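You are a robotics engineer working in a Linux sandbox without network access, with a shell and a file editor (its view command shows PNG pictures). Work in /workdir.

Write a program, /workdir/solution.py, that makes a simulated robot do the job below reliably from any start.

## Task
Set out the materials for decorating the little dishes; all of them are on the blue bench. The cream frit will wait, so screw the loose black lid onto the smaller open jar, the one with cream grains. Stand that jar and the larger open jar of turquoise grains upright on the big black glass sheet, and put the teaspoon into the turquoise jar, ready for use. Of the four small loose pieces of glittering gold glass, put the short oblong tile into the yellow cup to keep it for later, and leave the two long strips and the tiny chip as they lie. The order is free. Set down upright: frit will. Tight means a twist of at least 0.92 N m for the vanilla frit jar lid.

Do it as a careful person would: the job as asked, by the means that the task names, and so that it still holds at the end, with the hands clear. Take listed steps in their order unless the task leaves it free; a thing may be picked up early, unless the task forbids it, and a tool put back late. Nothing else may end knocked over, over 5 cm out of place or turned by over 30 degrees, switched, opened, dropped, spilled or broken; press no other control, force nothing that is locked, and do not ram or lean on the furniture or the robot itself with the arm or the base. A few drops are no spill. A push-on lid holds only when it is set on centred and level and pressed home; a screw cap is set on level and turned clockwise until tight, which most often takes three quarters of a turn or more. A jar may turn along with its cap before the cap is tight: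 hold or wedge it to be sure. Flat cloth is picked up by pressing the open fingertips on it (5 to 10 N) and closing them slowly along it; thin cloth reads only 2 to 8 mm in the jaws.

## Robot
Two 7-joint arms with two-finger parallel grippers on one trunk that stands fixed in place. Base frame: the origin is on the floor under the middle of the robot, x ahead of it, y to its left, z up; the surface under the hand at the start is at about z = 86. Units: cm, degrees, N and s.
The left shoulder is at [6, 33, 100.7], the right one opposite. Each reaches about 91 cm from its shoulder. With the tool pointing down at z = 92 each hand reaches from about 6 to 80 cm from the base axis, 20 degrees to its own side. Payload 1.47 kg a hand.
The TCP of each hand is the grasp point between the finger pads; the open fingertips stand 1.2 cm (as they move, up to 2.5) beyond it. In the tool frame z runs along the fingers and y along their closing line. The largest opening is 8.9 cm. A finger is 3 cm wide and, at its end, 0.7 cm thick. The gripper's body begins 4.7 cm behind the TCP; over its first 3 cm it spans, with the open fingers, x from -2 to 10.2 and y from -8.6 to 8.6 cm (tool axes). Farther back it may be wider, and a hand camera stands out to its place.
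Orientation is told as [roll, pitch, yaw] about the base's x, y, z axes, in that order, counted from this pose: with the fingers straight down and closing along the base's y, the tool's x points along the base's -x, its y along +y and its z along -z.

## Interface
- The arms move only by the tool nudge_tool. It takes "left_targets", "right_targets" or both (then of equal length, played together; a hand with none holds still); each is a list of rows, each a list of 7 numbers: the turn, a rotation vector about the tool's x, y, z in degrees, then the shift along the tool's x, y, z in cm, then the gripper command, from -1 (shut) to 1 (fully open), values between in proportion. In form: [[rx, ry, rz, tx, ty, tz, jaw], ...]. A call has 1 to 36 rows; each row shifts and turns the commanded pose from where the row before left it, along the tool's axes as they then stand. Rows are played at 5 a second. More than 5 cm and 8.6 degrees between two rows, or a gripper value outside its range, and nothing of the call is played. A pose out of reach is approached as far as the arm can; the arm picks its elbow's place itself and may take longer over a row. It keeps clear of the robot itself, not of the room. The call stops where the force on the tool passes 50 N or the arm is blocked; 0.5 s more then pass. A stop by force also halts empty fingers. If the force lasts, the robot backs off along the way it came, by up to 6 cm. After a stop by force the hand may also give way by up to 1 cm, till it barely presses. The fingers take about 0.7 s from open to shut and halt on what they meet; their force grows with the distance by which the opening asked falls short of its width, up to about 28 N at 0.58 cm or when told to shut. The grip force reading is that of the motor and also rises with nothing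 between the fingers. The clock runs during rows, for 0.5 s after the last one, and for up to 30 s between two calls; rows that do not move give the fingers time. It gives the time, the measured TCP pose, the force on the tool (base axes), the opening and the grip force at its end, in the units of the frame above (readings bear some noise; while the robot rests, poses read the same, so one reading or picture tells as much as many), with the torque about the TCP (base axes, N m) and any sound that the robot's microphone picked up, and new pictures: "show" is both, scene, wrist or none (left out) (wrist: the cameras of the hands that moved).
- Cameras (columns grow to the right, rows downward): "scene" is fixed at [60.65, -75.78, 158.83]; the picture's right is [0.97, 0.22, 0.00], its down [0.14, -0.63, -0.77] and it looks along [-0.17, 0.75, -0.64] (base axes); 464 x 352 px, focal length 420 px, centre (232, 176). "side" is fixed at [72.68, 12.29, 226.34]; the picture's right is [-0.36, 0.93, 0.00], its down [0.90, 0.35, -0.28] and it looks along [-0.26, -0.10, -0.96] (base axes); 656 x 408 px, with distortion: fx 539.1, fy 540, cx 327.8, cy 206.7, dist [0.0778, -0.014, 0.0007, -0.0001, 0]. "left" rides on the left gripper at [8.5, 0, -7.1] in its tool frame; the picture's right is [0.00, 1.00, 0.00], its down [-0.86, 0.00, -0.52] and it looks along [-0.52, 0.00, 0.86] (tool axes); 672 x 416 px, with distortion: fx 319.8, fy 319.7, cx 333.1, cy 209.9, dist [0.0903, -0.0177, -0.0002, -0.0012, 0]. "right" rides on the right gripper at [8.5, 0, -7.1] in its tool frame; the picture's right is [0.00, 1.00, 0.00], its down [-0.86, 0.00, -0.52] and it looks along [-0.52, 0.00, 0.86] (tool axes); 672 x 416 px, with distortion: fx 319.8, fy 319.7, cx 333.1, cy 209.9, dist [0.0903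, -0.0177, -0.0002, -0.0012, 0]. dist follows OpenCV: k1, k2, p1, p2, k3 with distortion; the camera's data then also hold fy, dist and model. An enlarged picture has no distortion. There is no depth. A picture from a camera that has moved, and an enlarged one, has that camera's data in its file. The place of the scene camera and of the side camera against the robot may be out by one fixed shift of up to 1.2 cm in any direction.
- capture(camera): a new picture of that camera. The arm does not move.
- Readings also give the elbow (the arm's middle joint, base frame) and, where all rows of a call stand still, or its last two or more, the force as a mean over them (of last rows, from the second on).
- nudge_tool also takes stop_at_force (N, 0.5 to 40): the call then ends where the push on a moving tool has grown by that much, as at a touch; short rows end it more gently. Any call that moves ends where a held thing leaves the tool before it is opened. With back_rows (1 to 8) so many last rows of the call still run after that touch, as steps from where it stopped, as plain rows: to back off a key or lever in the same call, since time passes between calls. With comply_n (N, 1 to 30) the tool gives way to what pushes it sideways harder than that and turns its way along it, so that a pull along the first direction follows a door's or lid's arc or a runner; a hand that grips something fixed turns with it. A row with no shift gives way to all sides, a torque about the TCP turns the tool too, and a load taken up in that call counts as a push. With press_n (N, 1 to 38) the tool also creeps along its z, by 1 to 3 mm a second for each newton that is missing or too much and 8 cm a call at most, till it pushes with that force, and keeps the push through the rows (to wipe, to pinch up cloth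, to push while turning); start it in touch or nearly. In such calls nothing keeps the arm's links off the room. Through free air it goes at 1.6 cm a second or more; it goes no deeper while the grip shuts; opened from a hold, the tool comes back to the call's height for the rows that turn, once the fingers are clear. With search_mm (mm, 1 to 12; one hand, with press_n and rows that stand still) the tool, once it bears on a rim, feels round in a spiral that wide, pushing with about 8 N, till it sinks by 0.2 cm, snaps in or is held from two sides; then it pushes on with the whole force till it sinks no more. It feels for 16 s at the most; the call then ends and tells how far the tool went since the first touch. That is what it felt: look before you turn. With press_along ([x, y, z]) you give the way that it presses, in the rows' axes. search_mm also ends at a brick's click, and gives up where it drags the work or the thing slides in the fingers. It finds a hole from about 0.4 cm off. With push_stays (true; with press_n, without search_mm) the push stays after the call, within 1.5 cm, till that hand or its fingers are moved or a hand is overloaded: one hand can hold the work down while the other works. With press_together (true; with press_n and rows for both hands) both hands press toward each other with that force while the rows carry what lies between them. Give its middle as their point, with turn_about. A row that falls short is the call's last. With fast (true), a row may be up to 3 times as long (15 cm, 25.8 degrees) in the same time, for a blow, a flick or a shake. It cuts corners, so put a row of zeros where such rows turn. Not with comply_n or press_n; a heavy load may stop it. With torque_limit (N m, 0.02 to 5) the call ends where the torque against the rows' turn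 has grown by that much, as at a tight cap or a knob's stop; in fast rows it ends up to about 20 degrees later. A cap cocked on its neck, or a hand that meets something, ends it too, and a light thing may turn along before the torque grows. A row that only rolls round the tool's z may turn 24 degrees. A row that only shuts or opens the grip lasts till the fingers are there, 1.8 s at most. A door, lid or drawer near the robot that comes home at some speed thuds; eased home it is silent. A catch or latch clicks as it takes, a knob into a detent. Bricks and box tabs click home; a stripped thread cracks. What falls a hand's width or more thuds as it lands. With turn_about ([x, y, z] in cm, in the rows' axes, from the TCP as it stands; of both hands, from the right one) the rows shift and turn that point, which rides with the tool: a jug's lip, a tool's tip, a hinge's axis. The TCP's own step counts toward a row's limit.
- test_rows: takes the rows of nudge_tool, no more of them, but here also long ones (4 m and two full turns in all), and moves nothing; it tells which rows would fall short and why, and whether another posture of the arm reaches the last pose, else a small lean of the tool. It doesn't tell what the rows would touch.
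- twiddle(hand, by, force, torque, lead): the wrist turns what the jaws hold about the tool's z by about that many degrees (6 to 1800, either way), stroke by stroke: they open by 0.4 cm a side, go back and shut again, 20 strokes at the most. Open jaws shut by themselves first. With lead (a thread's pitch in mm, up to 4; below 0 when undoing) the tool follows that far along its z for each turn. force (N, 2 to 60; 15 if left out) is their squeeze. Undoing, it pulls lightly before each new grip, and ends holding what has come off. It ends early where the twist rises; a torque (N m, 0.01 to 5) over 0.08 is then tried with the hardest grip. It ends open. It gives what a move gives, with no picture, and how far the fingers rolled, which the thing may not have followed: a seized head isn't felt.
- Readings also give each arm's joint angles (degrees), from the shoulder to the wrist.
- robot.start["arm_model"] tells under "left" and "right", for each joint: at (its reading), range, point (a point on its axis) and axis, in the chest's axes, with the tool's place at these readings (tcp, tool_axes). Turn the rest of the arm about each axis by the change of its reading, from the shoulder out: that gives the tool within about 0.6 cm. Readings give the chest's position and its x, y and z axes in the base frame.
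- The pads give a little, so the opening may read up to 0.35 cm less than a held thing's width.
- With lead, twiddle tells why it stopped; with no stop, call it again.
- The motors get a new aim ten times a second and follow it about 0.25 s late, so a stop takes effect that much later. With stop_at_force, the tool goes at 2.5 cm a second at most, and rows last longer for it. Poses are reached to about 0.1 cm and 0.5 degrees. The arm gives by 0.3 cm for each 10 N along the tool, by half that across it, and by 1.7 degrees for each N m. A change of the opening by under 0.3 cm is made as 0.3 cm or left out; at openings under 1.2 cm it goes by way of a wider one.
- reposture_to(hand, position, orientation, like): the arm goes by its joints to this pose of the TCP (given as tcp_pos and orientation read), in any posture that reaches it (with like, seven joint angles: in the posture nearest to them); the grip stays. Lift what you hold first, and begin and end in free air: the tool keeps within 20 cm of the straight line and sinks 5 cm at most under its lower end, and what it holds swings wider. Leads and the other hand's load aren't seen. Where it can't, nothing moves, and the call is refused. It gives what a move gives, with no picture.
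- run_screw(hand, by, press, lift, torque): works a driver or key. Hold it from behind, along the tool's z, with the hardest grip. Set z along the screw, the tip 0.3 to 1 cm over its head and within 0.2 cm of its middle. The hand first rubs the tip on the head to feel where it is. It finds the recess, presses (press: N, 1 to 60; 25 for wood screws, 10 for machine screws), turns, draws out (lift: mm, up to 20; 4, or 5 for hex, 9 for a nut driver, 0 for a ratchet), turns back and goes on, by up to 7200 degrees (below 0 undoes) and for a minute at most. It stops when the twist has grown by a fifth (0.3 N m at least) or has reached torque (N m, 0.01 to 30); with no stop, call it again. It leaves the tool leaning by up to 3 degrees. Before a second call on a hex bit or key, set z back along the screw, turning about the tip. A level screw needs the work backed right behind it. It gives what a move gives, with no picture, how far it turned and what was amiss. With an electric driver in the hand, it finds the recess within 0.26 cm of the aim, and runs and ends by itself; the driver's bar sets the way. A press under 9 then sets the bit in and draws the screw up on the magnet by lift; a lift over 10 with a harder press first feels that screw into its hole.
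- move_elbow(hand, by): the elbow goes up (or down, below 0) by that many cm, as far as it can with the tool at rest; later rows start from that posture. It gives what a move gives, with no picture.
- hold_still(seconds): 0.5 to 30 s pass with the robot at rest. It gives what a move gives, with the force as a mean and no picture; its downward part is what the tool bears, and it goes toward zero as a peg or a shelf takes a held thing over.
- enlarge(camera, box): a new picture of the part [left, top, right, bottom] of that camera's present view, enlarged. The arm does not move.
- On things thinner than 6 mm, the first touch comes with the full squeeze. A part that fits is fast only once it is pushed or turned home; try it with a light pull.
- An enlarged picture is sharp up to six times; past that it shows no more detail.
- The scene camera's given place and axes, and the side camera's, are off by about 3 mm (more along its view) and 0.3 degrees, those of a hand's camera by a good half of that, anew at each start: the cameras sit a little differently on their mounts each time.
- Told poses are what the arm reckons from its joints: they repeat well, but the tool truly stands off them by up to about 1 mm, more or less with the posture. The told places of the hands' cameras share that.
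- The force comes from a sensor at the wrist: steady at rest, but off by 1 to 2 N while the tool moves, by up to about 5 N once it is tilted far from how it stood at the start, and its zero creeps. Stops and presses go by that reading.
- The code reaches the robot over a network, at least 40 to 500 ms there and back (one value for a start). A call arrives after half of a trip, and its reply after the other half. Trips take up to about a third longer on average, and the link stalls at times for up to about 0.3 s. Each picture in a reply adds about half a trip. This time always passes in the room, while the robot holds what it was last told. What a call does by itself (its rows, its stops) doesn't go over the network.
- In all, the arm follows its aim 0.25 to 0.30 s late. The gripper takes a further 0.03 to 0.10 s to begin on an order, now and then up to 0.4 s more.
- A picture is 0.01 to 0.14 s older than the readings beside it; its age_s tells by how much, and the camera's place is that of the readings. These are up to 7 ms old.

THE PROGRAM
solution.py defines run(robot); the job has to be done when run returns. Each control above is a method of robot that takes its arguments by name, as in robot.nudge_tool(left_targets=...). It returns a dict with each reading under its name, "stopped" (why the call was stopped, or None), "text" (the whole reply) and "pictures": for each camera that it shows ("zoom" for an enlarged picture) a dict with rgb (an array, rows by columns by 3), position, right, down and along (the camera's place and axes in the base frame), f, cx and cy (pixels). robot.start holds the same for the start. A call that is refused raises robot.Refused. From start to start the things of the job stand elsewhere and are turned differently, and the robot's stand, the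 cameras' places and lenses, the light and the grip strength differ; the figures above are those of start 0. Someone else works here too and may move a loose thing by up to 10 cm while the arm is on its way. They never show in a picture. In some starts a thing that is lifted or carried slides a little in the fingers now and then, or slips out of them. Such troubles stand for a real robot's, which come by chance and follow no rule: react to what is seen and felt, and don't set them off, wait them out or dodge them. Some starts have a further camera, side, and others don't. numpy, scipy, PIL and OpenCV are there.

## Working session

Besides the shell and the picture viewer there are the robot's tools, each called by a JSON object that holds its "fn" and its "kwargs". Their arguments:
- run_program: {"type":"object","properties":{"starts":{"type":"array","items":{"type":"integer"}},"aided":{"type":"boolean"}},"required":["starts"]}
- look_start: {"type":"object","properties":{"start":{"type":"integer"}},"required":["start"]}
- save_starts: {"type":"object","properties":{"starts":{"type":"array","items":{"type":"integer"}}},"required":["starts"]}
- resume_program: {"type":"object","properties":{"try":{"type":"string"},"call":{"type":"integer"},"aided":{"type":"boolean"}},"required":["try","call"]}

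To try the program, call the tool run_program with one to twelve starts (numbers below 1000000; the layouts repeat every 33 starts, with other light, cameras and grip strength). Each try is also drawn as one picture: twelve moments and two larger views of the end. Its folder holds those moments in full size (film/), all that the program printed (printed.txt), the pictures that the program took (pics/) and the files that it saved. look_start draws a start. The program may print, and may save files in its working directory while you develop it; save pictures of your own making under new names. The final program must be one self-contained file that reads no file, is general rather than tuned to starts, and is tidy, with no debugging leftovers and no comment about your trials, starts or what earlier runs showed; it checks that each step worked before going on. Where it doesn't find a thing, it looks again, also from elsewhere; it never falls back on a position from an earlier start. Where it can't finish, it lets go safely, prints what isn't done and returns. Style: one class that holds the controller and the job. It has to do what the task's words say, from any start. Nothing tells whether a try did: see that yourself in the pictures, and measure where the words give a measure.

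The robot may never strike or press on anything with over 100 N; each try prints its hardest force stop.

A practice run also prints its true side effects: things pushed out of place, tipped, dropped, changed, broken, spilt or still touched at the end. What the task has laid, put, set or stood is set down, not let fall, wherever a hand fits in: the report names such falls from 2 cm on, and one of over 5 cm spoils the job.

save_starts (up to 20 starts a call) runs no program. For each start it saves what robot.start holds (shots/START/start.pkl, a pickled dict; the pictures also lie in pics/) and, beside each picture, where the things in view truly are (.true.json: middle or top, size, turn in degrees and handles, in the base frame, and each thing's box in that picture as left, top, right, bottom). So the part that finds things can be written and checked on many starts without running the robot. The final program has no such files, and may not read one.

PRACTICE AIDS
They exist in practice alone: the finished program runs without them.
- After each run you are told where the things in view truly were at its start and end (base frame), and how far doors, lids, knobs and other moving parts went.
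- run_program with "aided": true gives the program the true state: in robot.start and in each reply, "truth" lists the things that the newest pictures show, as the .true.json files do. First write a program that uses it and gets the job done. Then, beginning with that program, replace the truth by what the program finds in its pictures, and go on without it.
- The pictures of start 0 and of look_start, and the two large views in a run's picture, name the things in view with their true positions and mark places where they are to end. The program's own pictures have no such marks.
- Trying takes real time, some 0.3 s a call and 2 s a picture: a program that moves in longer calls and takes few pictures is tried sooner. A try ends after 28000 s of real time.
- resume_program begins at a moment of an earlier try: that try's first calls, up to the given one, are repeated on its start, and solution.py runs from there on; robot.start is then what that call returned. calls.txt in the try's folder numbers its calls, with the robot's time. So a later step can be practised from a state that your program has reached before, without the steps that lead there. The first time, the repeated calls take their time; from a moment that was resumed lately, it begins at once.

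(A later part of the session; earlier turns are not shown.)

```bash
cd /workdir && cat src/c_vision.py
```

```text
    # ---------------------------------------------------------------- seeing

    def develop(self, hand, picture):
        """Add to a hand camera's picture its colours, taken against the blue of the bench, and where the fingers are."""
        view = dict(picture)
        rgb = cv2.GaussianBlur(np.float32(picture["rgb"]), (0, 0), 0.7) + 8
        blue = (rgb[..., 2] > 1.15 * rgb[..., :2].max(axis=2)) & (rgb[..., 2] > 60)
        if hand not in self.bench_colour or blue.mean() > 0.3:
            self.bench_colour[hand] = np.median(rgb[blue] if blue.any() else rgb.reshape(-1, 3), axis=0)
        view["colour"] = rgb / self.bench_colour[hand]
        red, green, light = np.moveaxis(np.log(view["colour"]), 2, 0)
        red, green = red - light, green - light
        grain = np.sqrt(cv2.blur((light - cv2.blur(light, (7, 7))) ** 2, (5, 5)))
        view["not bench"] = ramp(np.maximum(red, green), 0.12, 0.38)
        view["yellow"] = ramp(red, 1.05, 1.5)
        shine = view["colour"][..., 0] - 1.9 * view["colour"][..., 2]
        brightest = np.maximum(cv2.dilate(cv2.blur(shine, (3, 3)), np.ones((7, 7))), 0.25)
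        view["gold"] = ramp(shine / brightest, 0.25, 0.65) * view["yellow"]
        view["turquoise"] = ramp(green - red, 0.1, 0.25) * ramp(green, 0.25, 0.4)
        view["cream"] = ramp(red, 0.55, 0.7) * ramp(red, 1.4, 1.1) * ramp(light, -1.6, -1.3) * ramp(grain, 0.04, 0.09)
        view["plain dark"] = (ramp(abs(red - 0.5), 0.3, 0.2) * ramp(light, -0.2, -0.4) * ramp(grain, 0.12, 0.06))
        view["black"] = ramp(light, -1.0, -1.3) * ramp(red, 1.3, 1.0)
        view["free"] = np.ones(red.shape, np.float32)
        position, axes = self.pose(hand)
        for box in hand_boxes(self.width(hand))[:6]:
            grown = np.array(box) + np.tile([-0.25, 0.25], 3)
            pixels = np.column_stack(project(view, position + box_points(grown, 0.8) @ axes.T))
            pixels = pixels[pixels[:, 1] > 0]
            if len(pixels) > 2:
                cv2.fillConvexPoly(view["free"], cv2.convexHull(np.int32(pixels)), 0.0)
        view["position"] = np.array(view["position"]) - axes[:, :2] @ self.camera_error.get(hand, np.zeros(2))
        return view

    def foot_height(self, name):
        """The height of what a thing stands on: the sheet if it was last seen there, else the bench."""
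        place = self.things[name]["place"] if name in self.things else None
        on_sheet = place is not None and self.sheet is not None and cv2.pointPolygonTest(self.sheet, tuple(map(float, place)), False) > 0
        return BENCH + GLASS * on_sheet

    def bare_ground(self, view, ground):
        """Places where the view shows the black "sheet" or the "bench", and how far around each it is bare."""
        step = 0.3
        grid = level_grid(WORK_AREA, step, BENCH + GLASS)
        colour = view["black"] if ground == "sheet" else 1 - view["not bench"]
        bare = cv2.morphologyEx(np.uint8(sample(view, colour * view["free"], grid) > 0.5), cv2.MORPH_CLOSE, np.ones((4, 4)))
        _, labels, stats, _ = cv2.connectedComponentsWithStats(cv2.morphologyEx(bare, cv2.MORPH_OPEN, np.ones((9, 9))))
        sizes = stats[:, cv2.CC_STAT_AREA] * (np.minimum(stats[:, 2], stats[:, 3]) * step > 10.5)
        sizes[0] = 0
        if sizes.max() * step ** 2 < 250:
            return np.zeros((0, 2)), np.zeros(0)
        bare = labels == sizes.argmax()
        if ground == "sheet":
            self.sheet = cv2.convexHull(grid[bare, :2].copy())
        bare &= cv2.dilate(np.uint8(sample(view, view["gold"], grid) > 0.3), np.ones((9, 9))) == 0
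        reach = cv2.distanceTransform(np.pad(np.uint8(bare), 1), cv2.DIST_L2, 5)[1:-1, 1:-1] * step
        return np.float64(grid[bare][:, :2]), reach[bare]

    @staticmethod
    def clear_of_gold(tile, heading, opening):
        """How far along the tile the fingers should stand to keep off the other pieces of gold glass."""
        along, across = offsets(5.0, 0.05)
        middle = at(tile["place"] + tile.get("shift", 0), BENCH + 2 * GLASS)
        gold = sample(tile["view"], tile["view"]["gold"], middle + along[..., None] * unit(heading) + across[..., None] * unit(heading + 90))
        others = (gold > 0.5) & ((abs(along) > TILE_LENGTH / 2 + 0.15) | (abs(across) > TILE_WIDTH / 2 + 0.15))
        gap = cv2.distanceTransform(np.uint8(~others), cv2.DIST_L2, 5) * 0.05
        track = (abs(across) > TILE_WIDTH / 2) & (abs(across) < opening / 2 + 0.75)
        return max(np.arange(-1.0, 1.01, 0.1), key=lambda shift: min(gap[track & (abs(along - shift) < 1.5)].min(), 0.5) - 0.1 * abs(shift))

    def find(self, view, name, area=WORK_AREA):
        """Where this view shows the named thing, as a dict with its "place" and the "score" of the match; else None."""
        if name == "tile":
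            return self.find_tile(view, area)
        if name == "spoon":
            return self.find_spoon(view, area)
        return self.find_round(view, name, area)

    def find_round(self, view, name, area):
        """Search for the thing's circle where the colours suit it, then fit the circle."""
        step = 0.15
        radius, height = ROUND[name]["circle"]
        area = np.array(area) + [-7, 7, -7, 7]
        grid = level_grid(area, step, self.foot_height(name) + height)
        x, y = offsets(6.0, step)
        distance = np.hypot(x, y) + 1e-6

        def share(colour, z, inner, outer):
            plane = level_grid(area, step, self.foot_height(name) + z)
            part = (distance > inner) & (distance < outer)
            seen = mean_under(sample(view, view["free"], plane), part)
            return mean_under(sample(view, view[colour] * view["free"], plane), part) / np.maximum(seen, 0.5)

        if name == "cup":
            suits = ramp(share("yellow", height, 0, 3.0), 0.55, 0.85)
        elif name == "turquoise":
            suits = ramp(share("turquoise", 4.0, 0, 3.5), 0.04, 0.2)
        elif name == "vanilla":
            suits = ramp(share("cream", 3.0, 0, 3.2), 0.12, 0.4) * ramp(share("plain dark", 9.4, 0, 3.0), 0.7, 0.5)
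        elif name == "closed":
            suits = ramp(share("plain dark", height, 0, 2.8), 0.55, 0.8) * ramp(share("cream", 2.5, 0, 3.6), 0.01, 0.05)
        else:
            suits = ramp(share("plain dark", height, 0, 2.8), 0.55, 0.8) * ramp(share("plain dark", height, 4.3, 5.5), 0.6, 0.35)
        flat = cv2.GaussianBlur(sample(view, np.log(view["colour"] + 0.2), grid), (0, 0), 0.7)
        free = cv2.erode(sample(view, view["free"], grid), np.ones((5, 5))) > 0.99
        along_x, along_y = np.gradient(flat, axis=(0, 1))
        tensor = [(along_x * along_x).sum(2), (along_x * along_y).sum(2), (along_y * along_y).sum(2)]
        weight = free / (tensor[0] + tensor[2] + 0.004)
        band = abs(distance - radius) < (0.25 if "ring" in ROUND[name] else 0.15)
        roundness = sum(cv2.filter2D(np.float32(part * weight), -1, np.float32(band * turn / distance ** 2 / band.sum()))
                        for part, turn in zip(tensor, (x * x - y * y, 4 * x * y, y * y - x * x)))
        score = (roundness * suits)[40:-40, 40:-40].copy()
        for _ in range(3):
            row, column = np.unravel_index(score.argmax(), score.shape)
            if score[row, column] < 0.12:
                break
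            found = self.fit_circle(view, name, grid[row + 40, column + 40])
            if found:
                return dict(found, score=found["score"] * float(suits[row + 40, column + 40]))
            score[max(row - 5, 0):row + 6, max(column - 5, 0):column + 6] = 0
        return None

    @staticmethod
    def fit_circle(view, name, centre, least=0.5):
        """Fit the thing's circle near a centre, ray by ray; None unless that share of it is seen."""
        radius, ring = ROUND[name]["circle"][0], ROUND[name].get("ring")
        rays = np.array([unit(angle) for angle in range(0, 360, 4)])
        step = 0.02
        steps = np.arange(-45, 46) * step
        centre, design = np.array(centre, float), np.column_stack([rays[:, :2], np.ones(len(rays))])
        for window in (0.45, 0.3, 0.2):
            points = centre + rays[:, None] * (radius + steps)[None, :, None]
            lines = gaussian_filter1d(sample(view, view["colour"], points), 2.0, axis=1)
            lines = gaussian_filter1d(lines, 0.7, axis=0, mode="wrap")
            if ring:
                line = ring * (lines[..., 0] - 0.35 * lines[..., 2])
                response = line - (np.roll(line, 16, axis=1) + np.roll(line, -16, axis=1)) / 2
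                response = gaussian_filter1d(response, 3.0, axis=1)
            else:
                response = np.linalg.norm(np.roll(lines, 5, axis=1) - np.roll(lines, -5, axis=1), axis=2) / 2
            inside = abs(steps) <= window
            peak = response[:, inside].argmax(axis=1)
            miss = steps[inside][peak]
            usable = ((response[:, inside].max(axis=1) > 0.035) & (abs(miss) < window - step)
                      & (sample(view, view["free"], points[:, 30:61]).min(axis=1) > 0.99))
            fit = np.zeros(3)
            for scale in (0.4, 0.25, 0.15, 0.12, 0.12):
                weight = usable * np.maximum(1 - ((miss - design @ fit) / scale) ** 2, 0) ** 2
                fit = np.linalg.solve(design.T * weight @ design + np.diag([0.1, 0.1, 6.0]), design.T * weight @ miss)
            centre[:2] += fit[:2]
        share = float(np.mean(usable & (abs(miss - design @ fit) < 0.12)))
        if share < least or abs(fit[2]) > 0.13:
            return None
        return dict(place=centre[:2], score=share, grown=fit[2])

    def find_spoon(self, view, area):
        """Match the spoon's outline against whatever is not bench; "heading" points from the handle to the bowl."""
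        def outline(along, across):
            half = np.interp(along, *SPOON_OUTLINE, left=-9, right=-9)
            beyond = np.maximum(abs(across) - np.maximum(half, 0), abs(along) - SPOON_LENGTH / 2)
            inner = abs(across) < np.maximum(half - 0.1, 0.15 * (half > 0))
            return inner & (along < 2.2), inner & (along >= 2.2), (beyond > 0.5) & (beyond < 1.3)

        step = 0.25
        grid = level_grid(np.array(area) + [-9, 9, -9, 9], step, BENCH + 0.7)
        steel = view["not bench"] * (1 - view["yellow"]) * view["free"]
        flat, beside = sample(view, steel, grid), sample(view, view["not bench"] * view["free"], grid)
        x, y = offsets(8.5, step)
        best = (0.0, None, None)
        for heading in range(0, 360, 6):
            c, s, _ = unit(heading)
            handle, bowl, margin = outline(x * c + y * s, y * c - x * s)
            score = np.minimum(mean_under(flat, handle) + 0.15, mean_under(flat, bowl)) - 1.5 * mean_under(beside, margin)
            cell = np.unravel_index(score.argmax(), score.shape)
            if score[cell] > best[0]:
                best = (score[cell], grid[cell], heading)
        if best[0] < 0.3:
            return None
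        along, across = np.meshgrid(np.arange(-8.4, 8.5, 0.1), np.arange(-2.8, 2.85, 0.1), indexing="ij")
        handle, bowl, margin = outline(along, across)
        beyond = ~(handle | bowl) & (abs(across) < np.interp(along, *SPOON_OUTLINE) + 0.6) & (abs(along) < 7.7)
        height = np.interp(along, [-7, -5, 2, 7], [0.2, 0.3, 1.1, 1.1])

        def cover(pose):
            points = (at(pose, BENCH) + along[..., None] * unit(pose[2]) + across[..., None] * unit(pose[2] + 90)
                      + height[..., None] * UP)
            return sample(view, steel, points)

        start = np.array([*best[1][:2], best[2]], float)
        weights = 2.0 * handle + bowl - beyond
        pose = minimize(lambda p: -(cover(p) * weights).sum(), start, method="Nelder-Mead",
                        options=dict(initial_simplex=start + np.vstack([np.zeros(3), np.diag([0.3, 0.3, 3])]),
                                     xatol=0.02, fatol=0.5)).x
        seen = cover(pose)
        score = min(seen[handle].mean() + 0.15, seen[bowl].mean()) - 1.5 * seen[margin].mean()
        return dict(place=pose[:2], heading=wrap(pose[2]), score=float(score)) if score > 0.45 else None

    def find_tile(self, view, area):
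        """Match a gold oblong of the tile's size that has little gold about it; "heading" is along its length."""
        def beyond(along, across):
            return np.maximum(abs(along) - TILE_LENGTH / 2, abs(across) - TILE_WIDTH / 2)

        step, top = 0.1, BENCH + 2 * GLASS
        gold = view["gold"] * view["free"]
        coarse = level_grid(area, 0.4, top)
        x, y = offsets(3.2, 0.4)
        flat = sample(view, gold, coarse)
        likely = mean_under(flat, np.hypot(x, y) < 1.0) - mean_under(flat, abs(np.hypot(x, y) - 2.6) < 0.6)
        x, y = offsets(2.5, step)
        best = (0.0, None, None)
        for _ in range(4):
            row, column = np.unravel_index(likely.argmax(), likely.shape)
            if likely[row, column] < 0.25:
                break
            likely[max(row - 4, 0):row + 5, max(column - 4, 0):column + 5] = 0
            grid = level_grid(around(coarse[row, column], 5.0), step, top)
            flat = sample(view, gold, grid)
            for heading in range(0, 180, 6):
                c, s, _ = unit(heading)
                out = beyond(x * c + y * s, y * c - x * s)
                score = (mean_under(flat, out < -0.1) - mean_under(flat, (out > 0.2) & (out < 0.7)))[25:-25, 25:-25]
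                cell = np.unravel_index(score.argmax(), score.shape)
                if score[cell] > best[0]:
                    best = (score[cell], grid[25:-25, 25:-25][cell], heading)
        if best[0] < 0.62:
            return None
        along, across = offsets(2.0, 0.04)
        weights = -np.tanh(beyond(along, across) / 0.06) * (abs(beyond(along, across)) < 0.3)

        def cover(pose):
            return sample(view, gold, at(pose, top) + along[..., None] * unit(pose[2]) + across[..., None] * unit(pose[2] + 90))

        start = np.array([*best[1][:2], best[2]], float)
        pose = minimize(lambda p: -(cover(p) * weights).sum(), start, method="Nelder-Mead",
                        options=dict(initial_simplex=start + np.vstack([np.zeros(3), np.diag([0.1, 0.1, 3])]),
                                     xatol=0.005, fatol=0.1)).x
        return dict(place=pose[:2], heading=wrap(pose[2]), score=float(best[0]))
```

```bash
cd /workdir && cat src/d_job.py; cat dev/trace.py; cat dev/build.sh; cat dev/sub.py
```

```text
    # ---------------------------------------------------------------- finding

    def look(self, hand):
        return self.develop(hand, self.robot.capture(camera=hand)["pictures"][hand])

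    def note(self, views, reach=None):
        """Update the places of the loose things that these views show well; give the names of those."""
        seen = set()
        for name in sorted(self.loose - {held["name"] for held in self.held.values() if held}):
            area = WORK_AREA
            if reach is not None:
                if name not in self.things or name == "tile" or apart(self.things[name]["place"], reach) > 26:
                    continue
                area = around(self.things[name]["place"], 11)
            sightings = [found for view in views if (found := self.find(view, name, area)) and found["score"] > 0.55]
            if sightings:
                self.things[name] = max(sightings, key=lambda found: found["score"])
                seen.add(name)
        return seen

    def surveys(self, hand):
        """Look over the bench from one viewpoint after another, giving each view and what it showed."""
        for viewpoint in VIEWPOINTS:
            self.to_viewpoint(hand, viewpoint)
            view = self.look(hand)
            yield view, self.note([view])

    def search(self, hand, name):
        if not any(name in seen for _, seen in self.surveys(hand)):
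            raise RuntimeError(f"the {name} is nowhere to be seen")
        return self.things[name]

    def sight(self, hand, name, heading, height, stand_off):
        """Look at a thing from close above the place where it was; give where it is, or None if it has gone."""
        place = self.things[name]["place"]
        pose = stance(hand, at(place, BENCH + height) - stand_off * unit(heading), heading)
        while self.room(hand, [pose]) < 1.0:
            pose = raised(pose, 1.0)
        self.fly(hand, in_reach(hand, pose))
        view = self.look(hand)
        self.note([view], reach=place)
        found = self.find(view, name, around(place, 12))
        if found is None or found["score"] < (0.8 if name == "tile" else 0.5):
            self.things.pop(name)
            return None
        self.things[name] = found
        return dict(found, view=view, axes=self.pose(hand)[1][:2, :2]) if apart(found["place"], place) < 1.2 else None

    def locate(self, hand, name, heading_for, height, twice=False, stand_off=0.0):
        """Hover at a thing until a picture confirms its place, ending at the heading that heading_for(thing) gives.

        Looking twice, from opposite sides, also measures the error of the hand's camera.
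        """
        for _ in range(6):
            thing = self.things.get(name) or self.search(hand, name)
            heading = heading_for(thing)
            first = None
            if twice:
                turn = wrap(heading - outward(hand, thing["place"]))
                opposite = heading - np.copysign(min(180, abs(turn) + WRIST_RANGE), turn)
                first = self.sight(hand, name, opposite, height, stand_off)
                if first is None:
                    continue
                heading = heading_for(first) if "heading" in first else heading
            found = self.sight(hand, name, heading, height, stand_off)
            if found is None or ("heading" in found and abs(wrap(heading_for(found) - heading)) > 8):
                continue
            if first:
                change = found["axes"] - first["axes"]
                if abs(np.linalg.det(change)) < 2:
                    continue
                error = np.linalg.solve(change, found["place"] - first["place"])
                self.camera_error[hand] = self.camera_error.get(hand, 0) + error
                found["shift"] = found["axes"] @ error
                self.things[name]["place"] = found["place"] = found["place"] - found["shift"]
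            return found
        raise RuntimeError(f"the place of the {name} could not be confirmed")

    def upright_choices(self, hand, positions):
        """For each heading that the wrist allows at all these positions, the stances with the fingers down."""
        headings = outward(hand, positions[0]) + np.arange(-150, 151, 10)
        return [[np.array([*position, heading, 0.0]) for position in positions] for heading in headings
                if all(abs(heading - outward(hand, position)) <= WRIST_RANGE for position in positions)]

    def free_spots(self, hand, name, ground):
        """Places on the bare sheet or bench where a jar can stand, with the margin that each leaves."""
        for view, _ in self.surveys(hand):
            places, reach = self.bare_ground(view, ground)
            margin = reach - ROUND[name]["radius"]
            for x, y, radius, top in self.obstacles((name,)):
                gap = np.hypot(*(places - [x, y]).T) - radius - ROUND[name]["radius"]
                margin = np.minimum(margin, gap - (4.0 if top > BENCH + 8 else 0.5))
            if margin.max(initial=0) > 0.8:
                return places[margin > 0.8], margin[margin > 0.8]
        raise RuntimeError(f"no free place for the {name} jar was seen")

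    # ---------------------------------------------------------------- the job

    def take_turn(self, hand):
        self.park("left" if hand == "right" else "right")

    def keep_tile(self, hand="left"):
        """Put the gold tile into the yellow cup."""
        self.take_turn(hand)
        if "cup" not in self.things:
            self.search(hand, "cup")
        self.set_jaws(hand, TILE_WIDTH + 0.55)

        def heading_for(tile):
            choices = [[stance(hand, at(tile["place"], BENCH + 2.8), tile["heading"] + turn)] for turn in (0, 180)]
            choices = [poses for poses in choices if abs(poses[0][3] - outward(hand, poses[0])) < WRIST_RANGE]
            return self.roomiest(hand, choices, liked=outward(hand, tile["place"]) + 60)[0][3]

        tile = self.locate(hand, "tile", heading_for, 11.0, twice=True)
        heading = heading_for(tile)
        along = self.clear_of_gold(tile, heading, self.width(hand))
        self.move(hand, stance(hand, at(tile["place"], BENCH + 4.2) + along * unit(heading), heading), step=1.0)
        self.settle(hand)
        if (self.touch_down(hand, 2.5) or 99) > BENCH + 3.0:
            raise RuntimeError("the fingers did not get down beside the tile")
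        self.grasp(hand, "tile", TILE_WIDTH, box_points((-along - 1.4, -along + 1.4, -0.9, 0.9, 2.2, 2.5)))
        self.move(hand, raised(self.now(hand), 1.8), step=0.6)

        def over_cup(cup):
            return self.roomiest(hand, self.upright_choices(hand, [at(cup["place"], BENCH + 3.4)]), ignored=("cup",))[0][3]

        cup = self.locate(hand, "cup", over_cup, 10.5, stand_off=3.0)
        heading = self.now(hand)[3]
        self.move(hand, stance(hand, at(cup["place"], BENCH + 9.0) + 0.2 * along * unit(heading), heading), step=1.5)
        if self.touch_down(hand, 4.9, force=2.0, step=0.3):
            if self.now(hand)[2] > BENCH + 4.5:
                raise RuntimeError("the tile did not get down into the cup")
            self.move(hand, raised(self.now(hand), 0.3))
        self.release(hand, 0.4)
        self.move(hand, raised(self.now(hand), 1.0), step=0.5)
        self.set_jaws(hand, 1.3)
        self.withdraw(hand)
        self.loose.discard("tile")
        self.things.pop("tile")
        self.locate(hand, "cup", lambda _: heading, 16.0, stand_off=5.0)

    def settle(self, hand):
        """Take out the small sideways error with which the arm has come to rest."""
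        position, axes = self.aimed[hand]
        pose = self.now(hand)
        miss = (position - self.pose(hand)[0]) * [1, 1, 0]
        if np.linalg.norm(miss) > 0.03:
            self.play(hand, [pose + np.array([*miss, 0, 0])] * 2)

    def take_round(self, hand, name, spot=None, liked=None, twice=False):
        """Take a lid or a jar from above, at a heading that also suits the spot where it is to go."""
        shape = ROUND[name]
        height, width = shape["grip"]
        opening = min(width + 1.8, OPEN)

        def heading_for(thing):
            positions = [at(place, BENCH + height) for place in (thing["place"], spot) if place is not None]
            return self.roomiest(hand, self.upright_choices(hand, positions), opening, (name,), liked)[0][3]

        self.set_jaws(hand, opening)
        thing = self.locate(hand, name, heading_for, shape["circle"][1] + 10, twice or hand not in self.camera_error)
        pose = stance(hand, at(thing["place"], self.foot_height(name) + height), self.now(hand)[3])
        self.move(hand, raised(pose, 2.6), step=1.0)
        self.move(hand, pose, step=0.5, stop_at_force=4.0)
        outline = [shape["radius"] * unit(angle) + z * UP for angle in range(0, 360, 20)
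                   for z in np.linspace(height - shape["height"], height, 4)]
        self.grasp(hand, name, width, outline)
        position, axes = self.pose(hand)
        return (at(thing["place"], position[2]) - position) @ axes[:, 0]

    def carry(self, hand, name, spot):
        """Take a jar, carry it low around whatever is in the way, and set it down upright."""
        self.take_round(hand, name, spot)
        lifted = raised(self.now(hand), 1.8)
        self.move(hand, lifted, step=0.6)
        self.fly(hand, np.array([*spot, *lifted[2:]]), swerves=(0, 4, -4, 8, -8, 12, -12, 16, -16), step=0.6, stop_at_force=6.0)
        if self.touch_down(hand, 2.6, force=4.0) is None:
            raise RuntimeError(f"the {name} jar did not come to stand")
        self.things[name]["place"] = self.pose(hand)[0][:2]
        self.release(hand, 1.8)

    def stand_jar(self, hand, name):
        """Stand a jar on the bare black sheet, toward the hand's own side, and see that it is there."""
        self.take_turn(hand)
        places, margins = self.free_spots(hand, name, "sheet")
        spot = places[np.argmin(places[:, 0] - 0.5 * SIDE[hand] * places[:, 1] - 4 * np.minimum(margins, 1.7))]
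        self.carry(hand, name, spot)
        heading = self.now(hand)[3]
        jar = self.locate(hand, name, lambda _: heading, ROUND[name]["circle"][1] + 10)
        if apart(jar["place"], spot) > 0.8:
            raise RuntimeError(f"the {name} jar does not stand where it was set")

    def stand_turquoise(self):
        self.stand_jar("right", "turquoise")

    def stand_vanilla(self):
        self.stand_jar("left", "closed")

    def put_spoon(self, hand="right"):
        """Take the spoon by its handle with a leaning hand, tip it bowl down and stand it in the turquoise jar."""
        self.take_turn(hand)
        self.set_jaws(hand, 2.8)
        spoon = self.locate(hand, "spoon", lambda spoon: spoon["heading"], 14.0, twice=hand not in self.camera_error)
        axes, along = aim(spoon["heading"], 30), unit(spoon["heading"])
        position = at(spoon["place"], BENCH) - 3.6 * along - axes @ [-1.5, 0, tip_reach(2.8)]
        pose = stance(hand, position, spoon["heading"], 30)
        self.roomiest(hand, [[pose]], ignored=("spoon",))
        self.move(hand, raised(pose, 6.0), raised(pose, 1.5), step=1.5)
        if (self.touch_down(hand, 2.2) or 99) > pose[2] + 0.6:
            raise RuntimeError("the fingers did not get down beside the spoon")
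        outline = [(at(spoon["place"], BENCH + 1.0) + reach * along - self.pose(hand)[0]) @ axes for reach in np.linspace(-7, 7, 8)]
        self.grasp(hand, "spoon", 0.8, outline)
        self.move(hand, raised(self.now(hand), 3.0), step=0.8)

        def dipped(jar, heading, height):
            return stance(hand, at(jar["place"], BENCH + height) - aim(heading, -50) @ outline[-1], heading, -50)

        jar = self.things["turquoise"]
        choices = [[dipped(jar, outward(hand, jar["place"]) + turn, 2.0)] for turn in (-130, -110, -90, 90, 110, 130)]
        heading = self.roomiest(hand, choices, ignored=("turquoise",))[0][3]
        self.fly(hand, dipped(jar, heading, 13.0), step=2.5)
        self.touch_down(hand, 8.0, force=2.0, step=0.5) or self.touch_down(hand, 4.6, force=2.0, step=0.2)
        if self.now(hand)[2] > dipped(jar, heading, 4.0)[2]:
            raise RuntimeError("the spoon did not get down into the jar")
        self.release(hand, 0.8)
        self.loose.discard("spoon")
        self.things.pop("spoon")
        pose = self.now(hand)
        self.move(hand, pose - np.array([*8 * aim(*pose[3:])[:, 2], 0, 0]), step=1.0)
        self.withdraw(hand)

    def start_lid(self, hand="left"):
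        """Set the lid on the jar of cream grains and run it down its thread."""
        self.take_turn(hand)
        jar = self.things.get("vanilla") or self.search(hand, "vanilla")
        off_centre = self.take_round(hand, "lid", liked=outward(hand, jar["place"]) - 30, twice=True)
        self.move(hand, raised(self.now(hand), 1.8), step=0.6)
        jar = self.locate(hand, "vanilla", lambda jar: outward(hand, jar["place"]) + 150, 12.7, twice=True, stand_off=5.0)
        heading = self.now(hand)[3]
        seated = stance(hand, at(jar["place"], self.foot_height("vanilla") + 10.2) - off_centre * unit(heading), heading)
        self.seat_lid(hand, seated)
        start = raised(self.now(hand), -0.15)
        centre = start[:3] + off_centre * unit(heading)
        turns = [np.array([*(centre - off_centre * unit(heading - turn) - UP * THREAD_PITCH * turn / 360), heading - turn, 0])
                 for turn in np.arange(0, 301, 7.5)]
        clear = list(itertools.takewhile(lambda pose: self.room(hand, [pose], ignored=("vanilla",)) > 0.5, turns))
        self.play(hand, clear, torque_limit=0.3)
        self.release(hand)
        self.loose = self.loose - {"lid", "vanilla"} | {"closed"}
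        self.things.pop("lid")
        self.things["closed"] = self.things.pop("vanilla")

    def seat_lid(self, hand, seated):
        """Lower the lid over the neck; where it rides on the rim, shift it toward the side that bears."""
        self.move(hand, raised(seated, 2.5), step=1.5)
        for _ in range(8):
            self.move(hand, raised(seated, 1.4), step=0.5)
            self.settle(hand)
            idle = self.wrench(hand)
            height = self.touch_down(hand, 2.2)
            if height is None:
                raise RuntimeError("the lid met no jar")
            if height < seated[2] + 0.5:
                return
            self.play(hand, [raised(self.now(hand), -0.15)] * 3)
            moment = (self.wrench(hand) - idle)[1]
            toward = np.array([-moment[1], moment[0], 0, 0, 0])
            self.move(hand, raised(self.now(hand), 0.6), step=0.5)
            seated = seated + 0.08 * toward / max(np.linalg.norm(toward), 0.02)
        raise RuntimeError("the lid would not go over the neck")

    def holding_stances(self, place):
        """The stances in which the right hand comes from the side to hold a jar; None if there is no room."""
        choices = [[stance("right", at(place, BENCH + HOLDING_HEIGHT) - back * unit(heading), heading, HOLDING_LEAN)
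                    for back in (5.0, 0.0)] for heading in (90, 100, 80, 110, 70) if heading > 70 or place[0] > 38]
        return next((poses for poses in choices if self.room("right", poses, OPEN, ("closed",)) > 1.2), None)

    def tighten_lid(self, hand="left", holder="right"):
        """Hold the jar with one hand and turn the lid tight with the other."""
        self.take_turn(hand)
        jar = self.locate(hand, "closed", lambda _: self.now(hand)[3], 19.4)
        if self.holding_stances(jar["place"]) is None:
            places, _ = self.free_spots(hand, "closed", "bench")
            places = sorted((place for place in places[::7] if 30 < place[0] < 52 and abs(place[1]) < 25),
                            key=lambda place: apart(place, jar["place"]))
            spot = next((place for place in places if self.holding_stances(place + [1, 0]) is not None), None)
            if spot is None:
                raise RuntimeError("there is no room to hold the jar")
            self.carry(hand, "closed", spot)
            jar = self.locate(hand, "closed", lambda _: self.now(hand)[3], 19.4)
        back, around_jar = self.holding_stances(jar["place"])
        self.park(hand)
        self.set_jaws(holder, OPEN)
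        self.reposture(holder, raised(back, BENCH + 31 - back[2]), HOLDING_POSTURE)
        self.move(holder, raised(back, 3.0), step=1.8)
        self.move(holder, back, around_jar, step=0.5, stop_at_force=5.0)
        self.set_jaws(holder, 0.0)
        self.rest(holder, 1)
        if abs(self.width(holder) - 2 * ROUND["closed"]["radius"]) > 0.45:
            raise RuntimeError("the holding hand missed the jar")
        heading = min(around_jar[3] + 25, outward(hand, jar["place"]) + WRIST_RANGE)
        self.set_jaws(hand, 7.9)
        self.fly(hand, stance(hand, at(jar["place"], BENCH + 19.4), heading))
        lid = self.fit_circle(self.look(hand), "closed", at(jar["place"], self.foot_height("closed") + 9.4), least=0.35)
        if lid is None:
            raise RuntimeError("the lid is not seen on the held jar")
        self.things["closed"]["place"] = lid["place"]
        pose = stance(hand, at(lid["place"], self.foot_height("closed") + ROUND["closed"]["grip"][0]), heading)
        self.move(hand, raised(pose, 2.6), step=1.0)
        self.move(hand, pose, step=0.5, stop_at_force=4.0)
        twist = self.twist_tight(hand, pose, heading - around_jar[3] + 35)
        self.withdraw(hand)
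        self.park(hand)
        self.withdraw(holder)
        if twist < TIGHT + 0.05:
            raise RuntimeError(f"the lid took a twist of only {twist:.2f} N m")

    def twist_tight(self, hand, pose, stroke):
        """Turn the lid clockwise, stroke by stroke, and give the greatest twist that it took."""
        greatest = 0.0
        for _ in range(8):
            self.move(hand, pose, step=0.5)
            idle = self.wrench(hand)[1, 2]
            self.set_jaws(hand, 0.0)
            if abs(self.width(hand) - ROUND["closed"]["grip"][1]) > 0.45:
                raise RuntimeError("the fingers missed the lid")
            twist, stalls = 0.0, 0
            while (left := self.now(hand)[3] - pose[3] + stroke) > 1 and stalls < 3:
                start = self.now(hand)
                if twist < 0.25:
                    end = start - np.array([0, 0, THREAD_PITCH * left / 360, left, 0])
                    self.play(hand, between(start, end, 1.0, 3.0), torque_limit=0.25)
                    self.rest(hand)
                else:
                    end = start - np.array([0, 0, 0, np.clip((AIMED_TWIST + 0.03 - twist) / 0.06, 1.0, 5.0), 0])
                    self.play(hand, between(start, end, 1.0, 1.5) + [end] * 2)
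                before, twist = twist, self.wrench(hand)[1, 2] - idle
                stalls = stalls + 1 if twist < before + 0.015 else 0
                greatest = max(greatest, twist)
                if greatest >= AIMED_TWIST:
                    break
            self.play(hand, between(self.now(hand), self.now(hand) + np.array([0, 0, 0, min(twist, 1.0) * 2, 0]), 1.0, 1.0))
            self.release(hand)
            if greatest >= AIMED_TWIST or (stalls >= 3 and greatest > TIGHT + 0.05):
                break
        return greatest

    def run(self):
        steps = [(self.keep_tile, None, "the tile is not in the cup"),
                 (self.stand_turquoise, None, "the turquoise jar is not on the sheet"),
                 (self.put_spoon, self.stand_turquoise, "the spoon is not in the turquoise jar"),
                 (self.start_lid, None, "the lid is not on its jar"),
                 (self.tighten_lid, self.start_lid, "the lid is not tight"),
                 (self.stand_vanilla, self.tighten_lid, "the cream jar is not on the sheet")]
        self.note([self.develop(hand, self.robot.start["pictures"][hand]) for hand in SIDE])
        for _ in range(2):
            for step, needed, _ in steps:
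                for _ in range(3):
                    if step in self.done or (needed and needed not in self.done):
                        break
                    try:
                        step()
                        self.done.add(step)
                    except (RuntimeError, self.robot.Refused) as trouble:
                        print(f"Setback in {step.__name__}: {trouble}")
                        self.free_hands()
        self.free_hands()
        undone = [words for step, _, words in steps if step not in self.done]
        print("Not done: " + "; ".join(undone) + "." if undone else "The job is done.")


def run(robot):
    FritSetter(robot).run()


# ---- development tracing
LIMIT = 2
SHORT={'frit cup':'cup','vanilla frit jar lid':'lid','turquoise frit jar':'tur','vanilla frit jar':'van','teaspoon':'spn','dichroic glass tile':'tile'}
class Traced:
    def __init__(s, robot):
        s.r = robot; s.start = robot.start; s.Refused = robot.Refused; s.f = open('log.txt', 'w'); s.n = 0; s.job = None; s.views = 0
    def log(s, *a):
        print(*a, file=s.f, flush=True)
    def __getattr__(s, name):
        def call(**kw):
            import sys
            fr = sys._getframe(1); chain = []
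            while fr and fr.f_code.co_name != 'run':
                chain.append(fr.f_code.co_name); fr = fr.f_back
            try: rep = getattr(s.r, name)(**kw)
            except s.Refused as e:
                s.log('REFUSED', name, e); raise
            s.n += 1
            where = '>'.join([c for c in chain[::-1] if c not in ('play','move','rest','look','stand_jar') and c[0] != '<'][-3:])
            if 'clock' in rep:
                h = kw.get('hand') or ('left' if 'left_targets' in kw else 'right')
                s.log(f"{s.n} {rep['clock']} {where} {h[0]} n{len(kw.get(h+'_targets',[]))} p={rep[h+'_tcp_pos']} o={rep[h+'_orientation']} F={rep[h+'_wrist_force']} M={rep[h+'_moment']} w={rep[h+'_gripper_width']} g={rep[h+'_grasp_force']} q7={rep[h+'_joint angles'][6]:.0f} {('STOP '+str(rep['stopped'])[:90]) if rep['stopped'] else ''}".replace(', ', ','))
                for ln in rep['text'].split('\n'):
                    if not ln.startswith(('left_', 'right_', 'chest', 'clock', 'left joints', 'right joints', 'stopped in')) and 'mean' not in ln: s.log('     |', ln[:200])
            else:
                s.log(s.n, where, name, kw, ' '.join(f"{SHORT[t['name']]}{t['centre']}/{t['yaw']:.0f}/{t['tilt']}".replace(', ', ',') for t in rep.get('truth', []) if t['name'] in SHORT))
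            return rep
        return call


def run(robot):
    import pickle
    t = Traced(robot); job = FritSetter(t)
    find = job.find
    def logged(view, name, area=WORK_AREA):
        f = find(view, name, area)
        t.log('        find', name, f and {k: np.round(v, 2).tolist() for k, v in f.items()}); return f
    job.find = logged
    develop = job.develop
    def kept(hand, picture):
        pickle.dump(dict(pic=picture, hand=hand, rep={k: v for k, v in job.reading.items() if k not in ('pictures', 'truth')}, held=job.held, err=job.camera_error, bench=job.bench_colour), open(f'v{t.n:03d}_{hand}.pkl', 'wb'))
        return develop(hand, picture)
    job.develop = kept
    free = job.free_hands; count = []
    def freed():
        t.log('FREE HANDS'); free(); count.append(1)
        if len(count) > LIMIT: raise SystemExit
    job.free_hands = freed
    try: job.run()
    except SystemExit: print("aborted")
    finally: t.log('camera error', job.camera_error)
#!/bin/bash
cd /workdir
cat src/a_head.py src/b_motion.py src/c_vision.py src/d_job.py > solution.py
[ "$1" = dev ] && cat dev/trace.py >> solution.py
[ -n "$2" ] && cat $2 >> solution.py
python3 -c "import ast;ast.parse(open('solution.py').read())" && wc -l solution.py
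def sub(f,a,b):
    f='/workdir/'+f; s=open(f).read(); assert s.count(a)==1,(f,a,s.count(a)); open(f,'w').write(s.replace(a,b))
A,B,C,D='src/a_head.py','src/b_motion.py','src/c_vision.py','src/d_job.py'
```

```bash
cd /workdir && ls runs runs/012_start1 runs/012_start26 | head -120; grep -v "find " runs/012_start1/log.txt | cut -c1-200 | sed -n 1,400p | grep -n -i -E "seat_lid|start_lid" | head -70
```

```text
runs:
003_start2
004_start1
005_start1
006_start1
007_start1
008_start1
009_start1
010_start1
011_start1
012_start1
012_start26
012_start7

runs/012_start1:
calls.txt
film
film.png
log.txt
pics
printed.txt
solution.py
v000_left.pkl
v000_right.pkl
v005_left.pkl
v007_left.pkl
v014_left.pkl
v022_left.pkl
v026_right.pkl
v029_right.pkl
v031_right.pkl
v040_right.pkl
v043_right.pkl
v053_right.pkl
v056_right.pkl
v072_left.pkl
v074_left.pkl
v081_left.pkl
v083_left.pkl
v111_left.pkl
v121_left.pkl
v270_left.pkl
v279_left.pkl

runs/012_start26:
calls.txt
film
film.png
log.txt
pics
printed.txt
solution.py
v000_left.pkl
v000_right.pkl
v005_left.pkl
v007_left.pkl
v015_left.pkl
v023_left.pkl
v027_right.pkl
v030_right.pkl
v032_right.pkl
v043_right.pkl
v046_right.pkl
v061_left.pkl
v063_left.pkl
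v070_left.pkl
v072_left.pkl
v094_left.pkl
v105_left.pkl
v294_left.pkl
v303_left.pkl
v447_left.pkl
v456_left.pkl
71:70 179.1 start_lid>take_round>set_jaws l n2 p=[38.0,50.0,120.05] o=[0.3,0.0,-45.3] F=[0.4,-0.2,0.4] M=[0.03,0.07,-0.01] w=8.51 g=0.1 q7=124 
76:75 192.1 start_lid>take_round l n8 p=[41.0,14.23,90.74] o=[-0.3,-0.1,101.1] F=[0.4,-0.4,0.4] M=[0.06,0.07,0.0] w=8.51 g=0.2 q7=-42 
77:76 194.3 start_lid>take_round l n7 p=[41.01,14.27,88.15] o=[-0.3,-0.2,101.1] F=[0.1,-0.4,0.5] M=[0.07,0.02,0.0] w=8.51 g=0.1 q7=-44 
79:78 196.8 start_lid>take_round>grasp l n1 p=[41.01,14.26,88.17] o=[-0.3,-0.1,101.1] F=[0.1,-0.3,0.5] M=[0.04,0.02,0.0] w=6.7 g=28.0 q7=-44 
80:79 198.4 start_lid l n4 p=[40.97,14.25,89.98] o=[-0.3,-0.1,101.1] F=[0.2,-0.2,0.2] M=[0.04,0.03,-0.01] w=6.7 g=27.7 q7=-42 
82:81 start_lid>locate>sight capture {'camera': 'left'} tile[38.4,39.7,86.5]/-127/0 cup[38.8,40.3,88.8]/88/0 van[35.0,3.8,90.5]/-54/0 tur[59.1,-15.1,91.8]/99/0 spn[60.3,-16.7,95.0]/129/72 lid[33.6,8.5,97
84:83 start_lid>locate>sight capture {'camera': 'left'} tile[38.4,39.7,86.5]/-127/0 cup[38.8,40.3,88.8]/88/0 van[35.0,3.8,90.5]/-54/0 tur[59.1,-15.1,91.8]/99/0 spn[60.3,-16.7,95.0]/129/72 lid[36.1,-0.6,9
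85:84 209.6 start_lid>seat_lid l n5 p=[34.93,3.84,98.62] o=[0.4,0.3,-75.4] F=[0.3,-0.2,0.4] M=[0.03,0.05,-0.01] w=6.7 g=27.9 q7=152 
86:85 211.2 start_lid>seat_lid l n4 p=[34.92,3.89,97.48] o=[0.4,0.3,-75.4] F=[0.1,0.0,0.4] M=[0.0,0.02,-0.01] w=6.7 g=27.8 q7=152 
87:86 212.3 start_lid>seat_lid>settle l n2 p=[35.14,3.75,97.49] o=[0.4,0.3,-75.4] F=[0.1,0.0,0.3] M=[0.01,0.02,-0.01] w=6.7 g=28.4 q7=152 
88:87 213.9 start_lid>seat_lid>touch_down l n15 p=[35.14,3.7,97.25] o=[0.4,0.3,-75.4] F=[0.2,0.0,1.1] M=[0.03,0.05,0.0] w=6.7 g=27.4 q7=152 STOP stopped in row 4 (left hand): the force on the tool change
89:88 215.2 start_lid>seat_lid l n3 p=[35.15,3.69,97.1] o=[-0.1,0.1,-75.4] F=[-0.4,-0.5,0.4] M=[0.03,0.03,-0.01] w=6.7 g=28.1 q7=152 
90:89 216.6 start_lid>seat_lid l n3 p=[35.16,3.73,97.7] o=[-0.1,0.1,-75.4] F=[0.3,-0.2,0.3] M=[0.03,0.06,-0.01] w=6.7 g=28.2 q7=152 
91:90 217.8 start_lid>seat_lid l n2 p=[35.06,3.84,97.55] o=[0.0,-0.3,-75.4] F=[0.3,-0.1,0.3] M=[0.02,0.05,-0.01] w=6.7 g=27.5 q7=152 
92:91 219.4 start_lid>seat_lid>touch_down l n15 p=[35.08,3.81,97.18] o=[0.0,-0.3,-75.4] F=[0.3,-0.1,0.6] M=[0.04,0.05,-0.01] w=6.7 g=28.8 q7=152 STOP stopped in row 5 (left hand): the force on the tool c
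93:92 220.8 start_lid>seat_lid l n3 p=[35.08,3.79,97.16] o=[-0.1,-0.4,-75.4] F=[0.1,-0.4,2.4] M=[-0.03,0.06,0.0] w=6.7 g=27.8 q7=152 
94:93 222.2 start_lid>seat_lid l n3 p=[35.01,3.84,97.63] o=[0.0,-0.3,-75.4] F=[0.3,0.0,0.2] M=[0.0,0.04,-0.01] w=6.7 g=27.8 q7=152 
95:94 223.4 start_lid>seat_lid l n2 p=[35.11,3.73,97.62] o=[-0.2,0.2,-75.4] F=[0.2,0.0,0.1] M=[0.0,0.04,0.0] w=6.7 g=27.8 q7=152 
96:95 224.5 start_lid>seat_lid>settle l n2 p=[34.96,3.77,97.61] o=[-0.2,0.2,-75.4] F=[0.2,-0.2,0.1] M=[0.04,0.03,-0.01] w=6.7 g=27.3 q7=152 
97:96 226.5 start_lid>seat_lid>touch_down l n15 p=[35.0,3.74,97.18] o=[-0.1,0.0,-75.4] F=[0.2,-0.2,0.7] M=[0.01,0.02,0.0] w=6.7 g=27.7 q7=152 STOP stopped in row 6 (left hand): the force on the tool chan
98:97 227.9 start_lid>seat_lid l n3 p=[34.97,3.78,97.17] o=[-0.1,-0.1,-75.4] F=[-0.1,0.1,2.7] M=[-0.02,0.02,-0.01] w=6.7 g=27.7 q7=152 
99:98 229.3 start_lid>seat_lid l n3 p=[34.93,3.81,97.58] o=[-0.1,0.0,-75.4] F=[0.4,-0.2,0.1] M=[0.04,0.06,-0.02] w=6.7 g=27.8 q7=152 
100:99 230.4 start_lid>seat_lid l n2 p=[35.0,3.72,97.55] o=[-0.1,0.0,-75.4] F=[0.2,-0.1,0.2] M=[0.01,0.05,-0.02] w=6.7 g=27.8 q7=152 
101:100 231.6 start_lid>seat_lid>settle l n2 p=[35.16,3.71,97.59] o=[-0.1,0.0,-75.4] F=[0.1,-0.1,0.3] M=[0.02,0.01,-0.01] w=6.7 g=28.0 q7=152 
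102:101 233.3 start_lid>seat_lid>touch_down l n15 p=[35.15,3.65,97.18] o=[-0.2,0.0,-75.4] F=[0.2,0.1,0.7] M=[-0.01,0.02,-0.01] w=6.7 g=28.4 q7=152 STOP stopped in row 5 (left hand): the force on the tool 
103:102 234.7 start_lid>seat_lid l n3 p=[35.14,3.62,97.19] o=[0.2,0.1,-75.4] F=[0.1,0.1,2.9] M=[-0.01,0.1,-0.01] w=6.7 g=27.2 q7=152 
104:103 236.1 start_lid>seat_lid l n3 p=[35.12,3.66,97.63] o=[0.3,0.1,-75.4] F=[0.1,-0.1,0.2] M=[0.03,0.02,-0.01] w=6.7 g=27.9 q7=152 
105:104 237.3 start_lid>seat_lid l n2 p=[34.97,3.68,97.62] o=[0.3,0.1,-75.4] F=[-0.1,-0.1,0.2] M=[0.03,0.0,-0.02] w=6.7 g=28.1 q7=152 
106:105 238.5 start_lid>seat_lid>settle l n2 p=[34.97,3.68,97.62] o=[0.3,0.1,-75.4] F=[0.0,-0.2,0.1] M=[0.04,0.02,-0.01] w=6.7 g=28.4 q7=152 
107:106 241.5 start_lid>seat_lid>touch_down l n15 p=[35.02,3.63,96.26] o=[0.3,0.1,-75.4] F=[0.4,-0.1,0.6] M=[0.01,0.05,0.0] w=6.7 g=27.9 q7=152 STOP stopped in row 11 (left hand): the force on the tool ch
108:107 249.4 start_lid l n36 p=[35.13,3.77,96.01] o=[-0.4,0.1,22.2] F=[0.4,-0.5,6.4] M=[-0.1,-0.03,0.04] w=6.7 g=27.9 q7=-107 
109:108 251.2 start_lid l n5 p=[35.18,3.64,95.98] o=[-0.5,0.0,-15.5] F=[0.9,-2.3,5.9] M=[-0.12,0.12,0.06] w=6.7 g=27.9 q7=-143 
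110:109 253.0 start_lid>release>set_jaws l n2 p=[35.18,3.64,95.98] o=[-0.5,0.0,-15.6] F=[0.2,-0.1,0.3] M=[0.02,0.04,-0.01] w=7.96 g=0.0 q7=-143 
```

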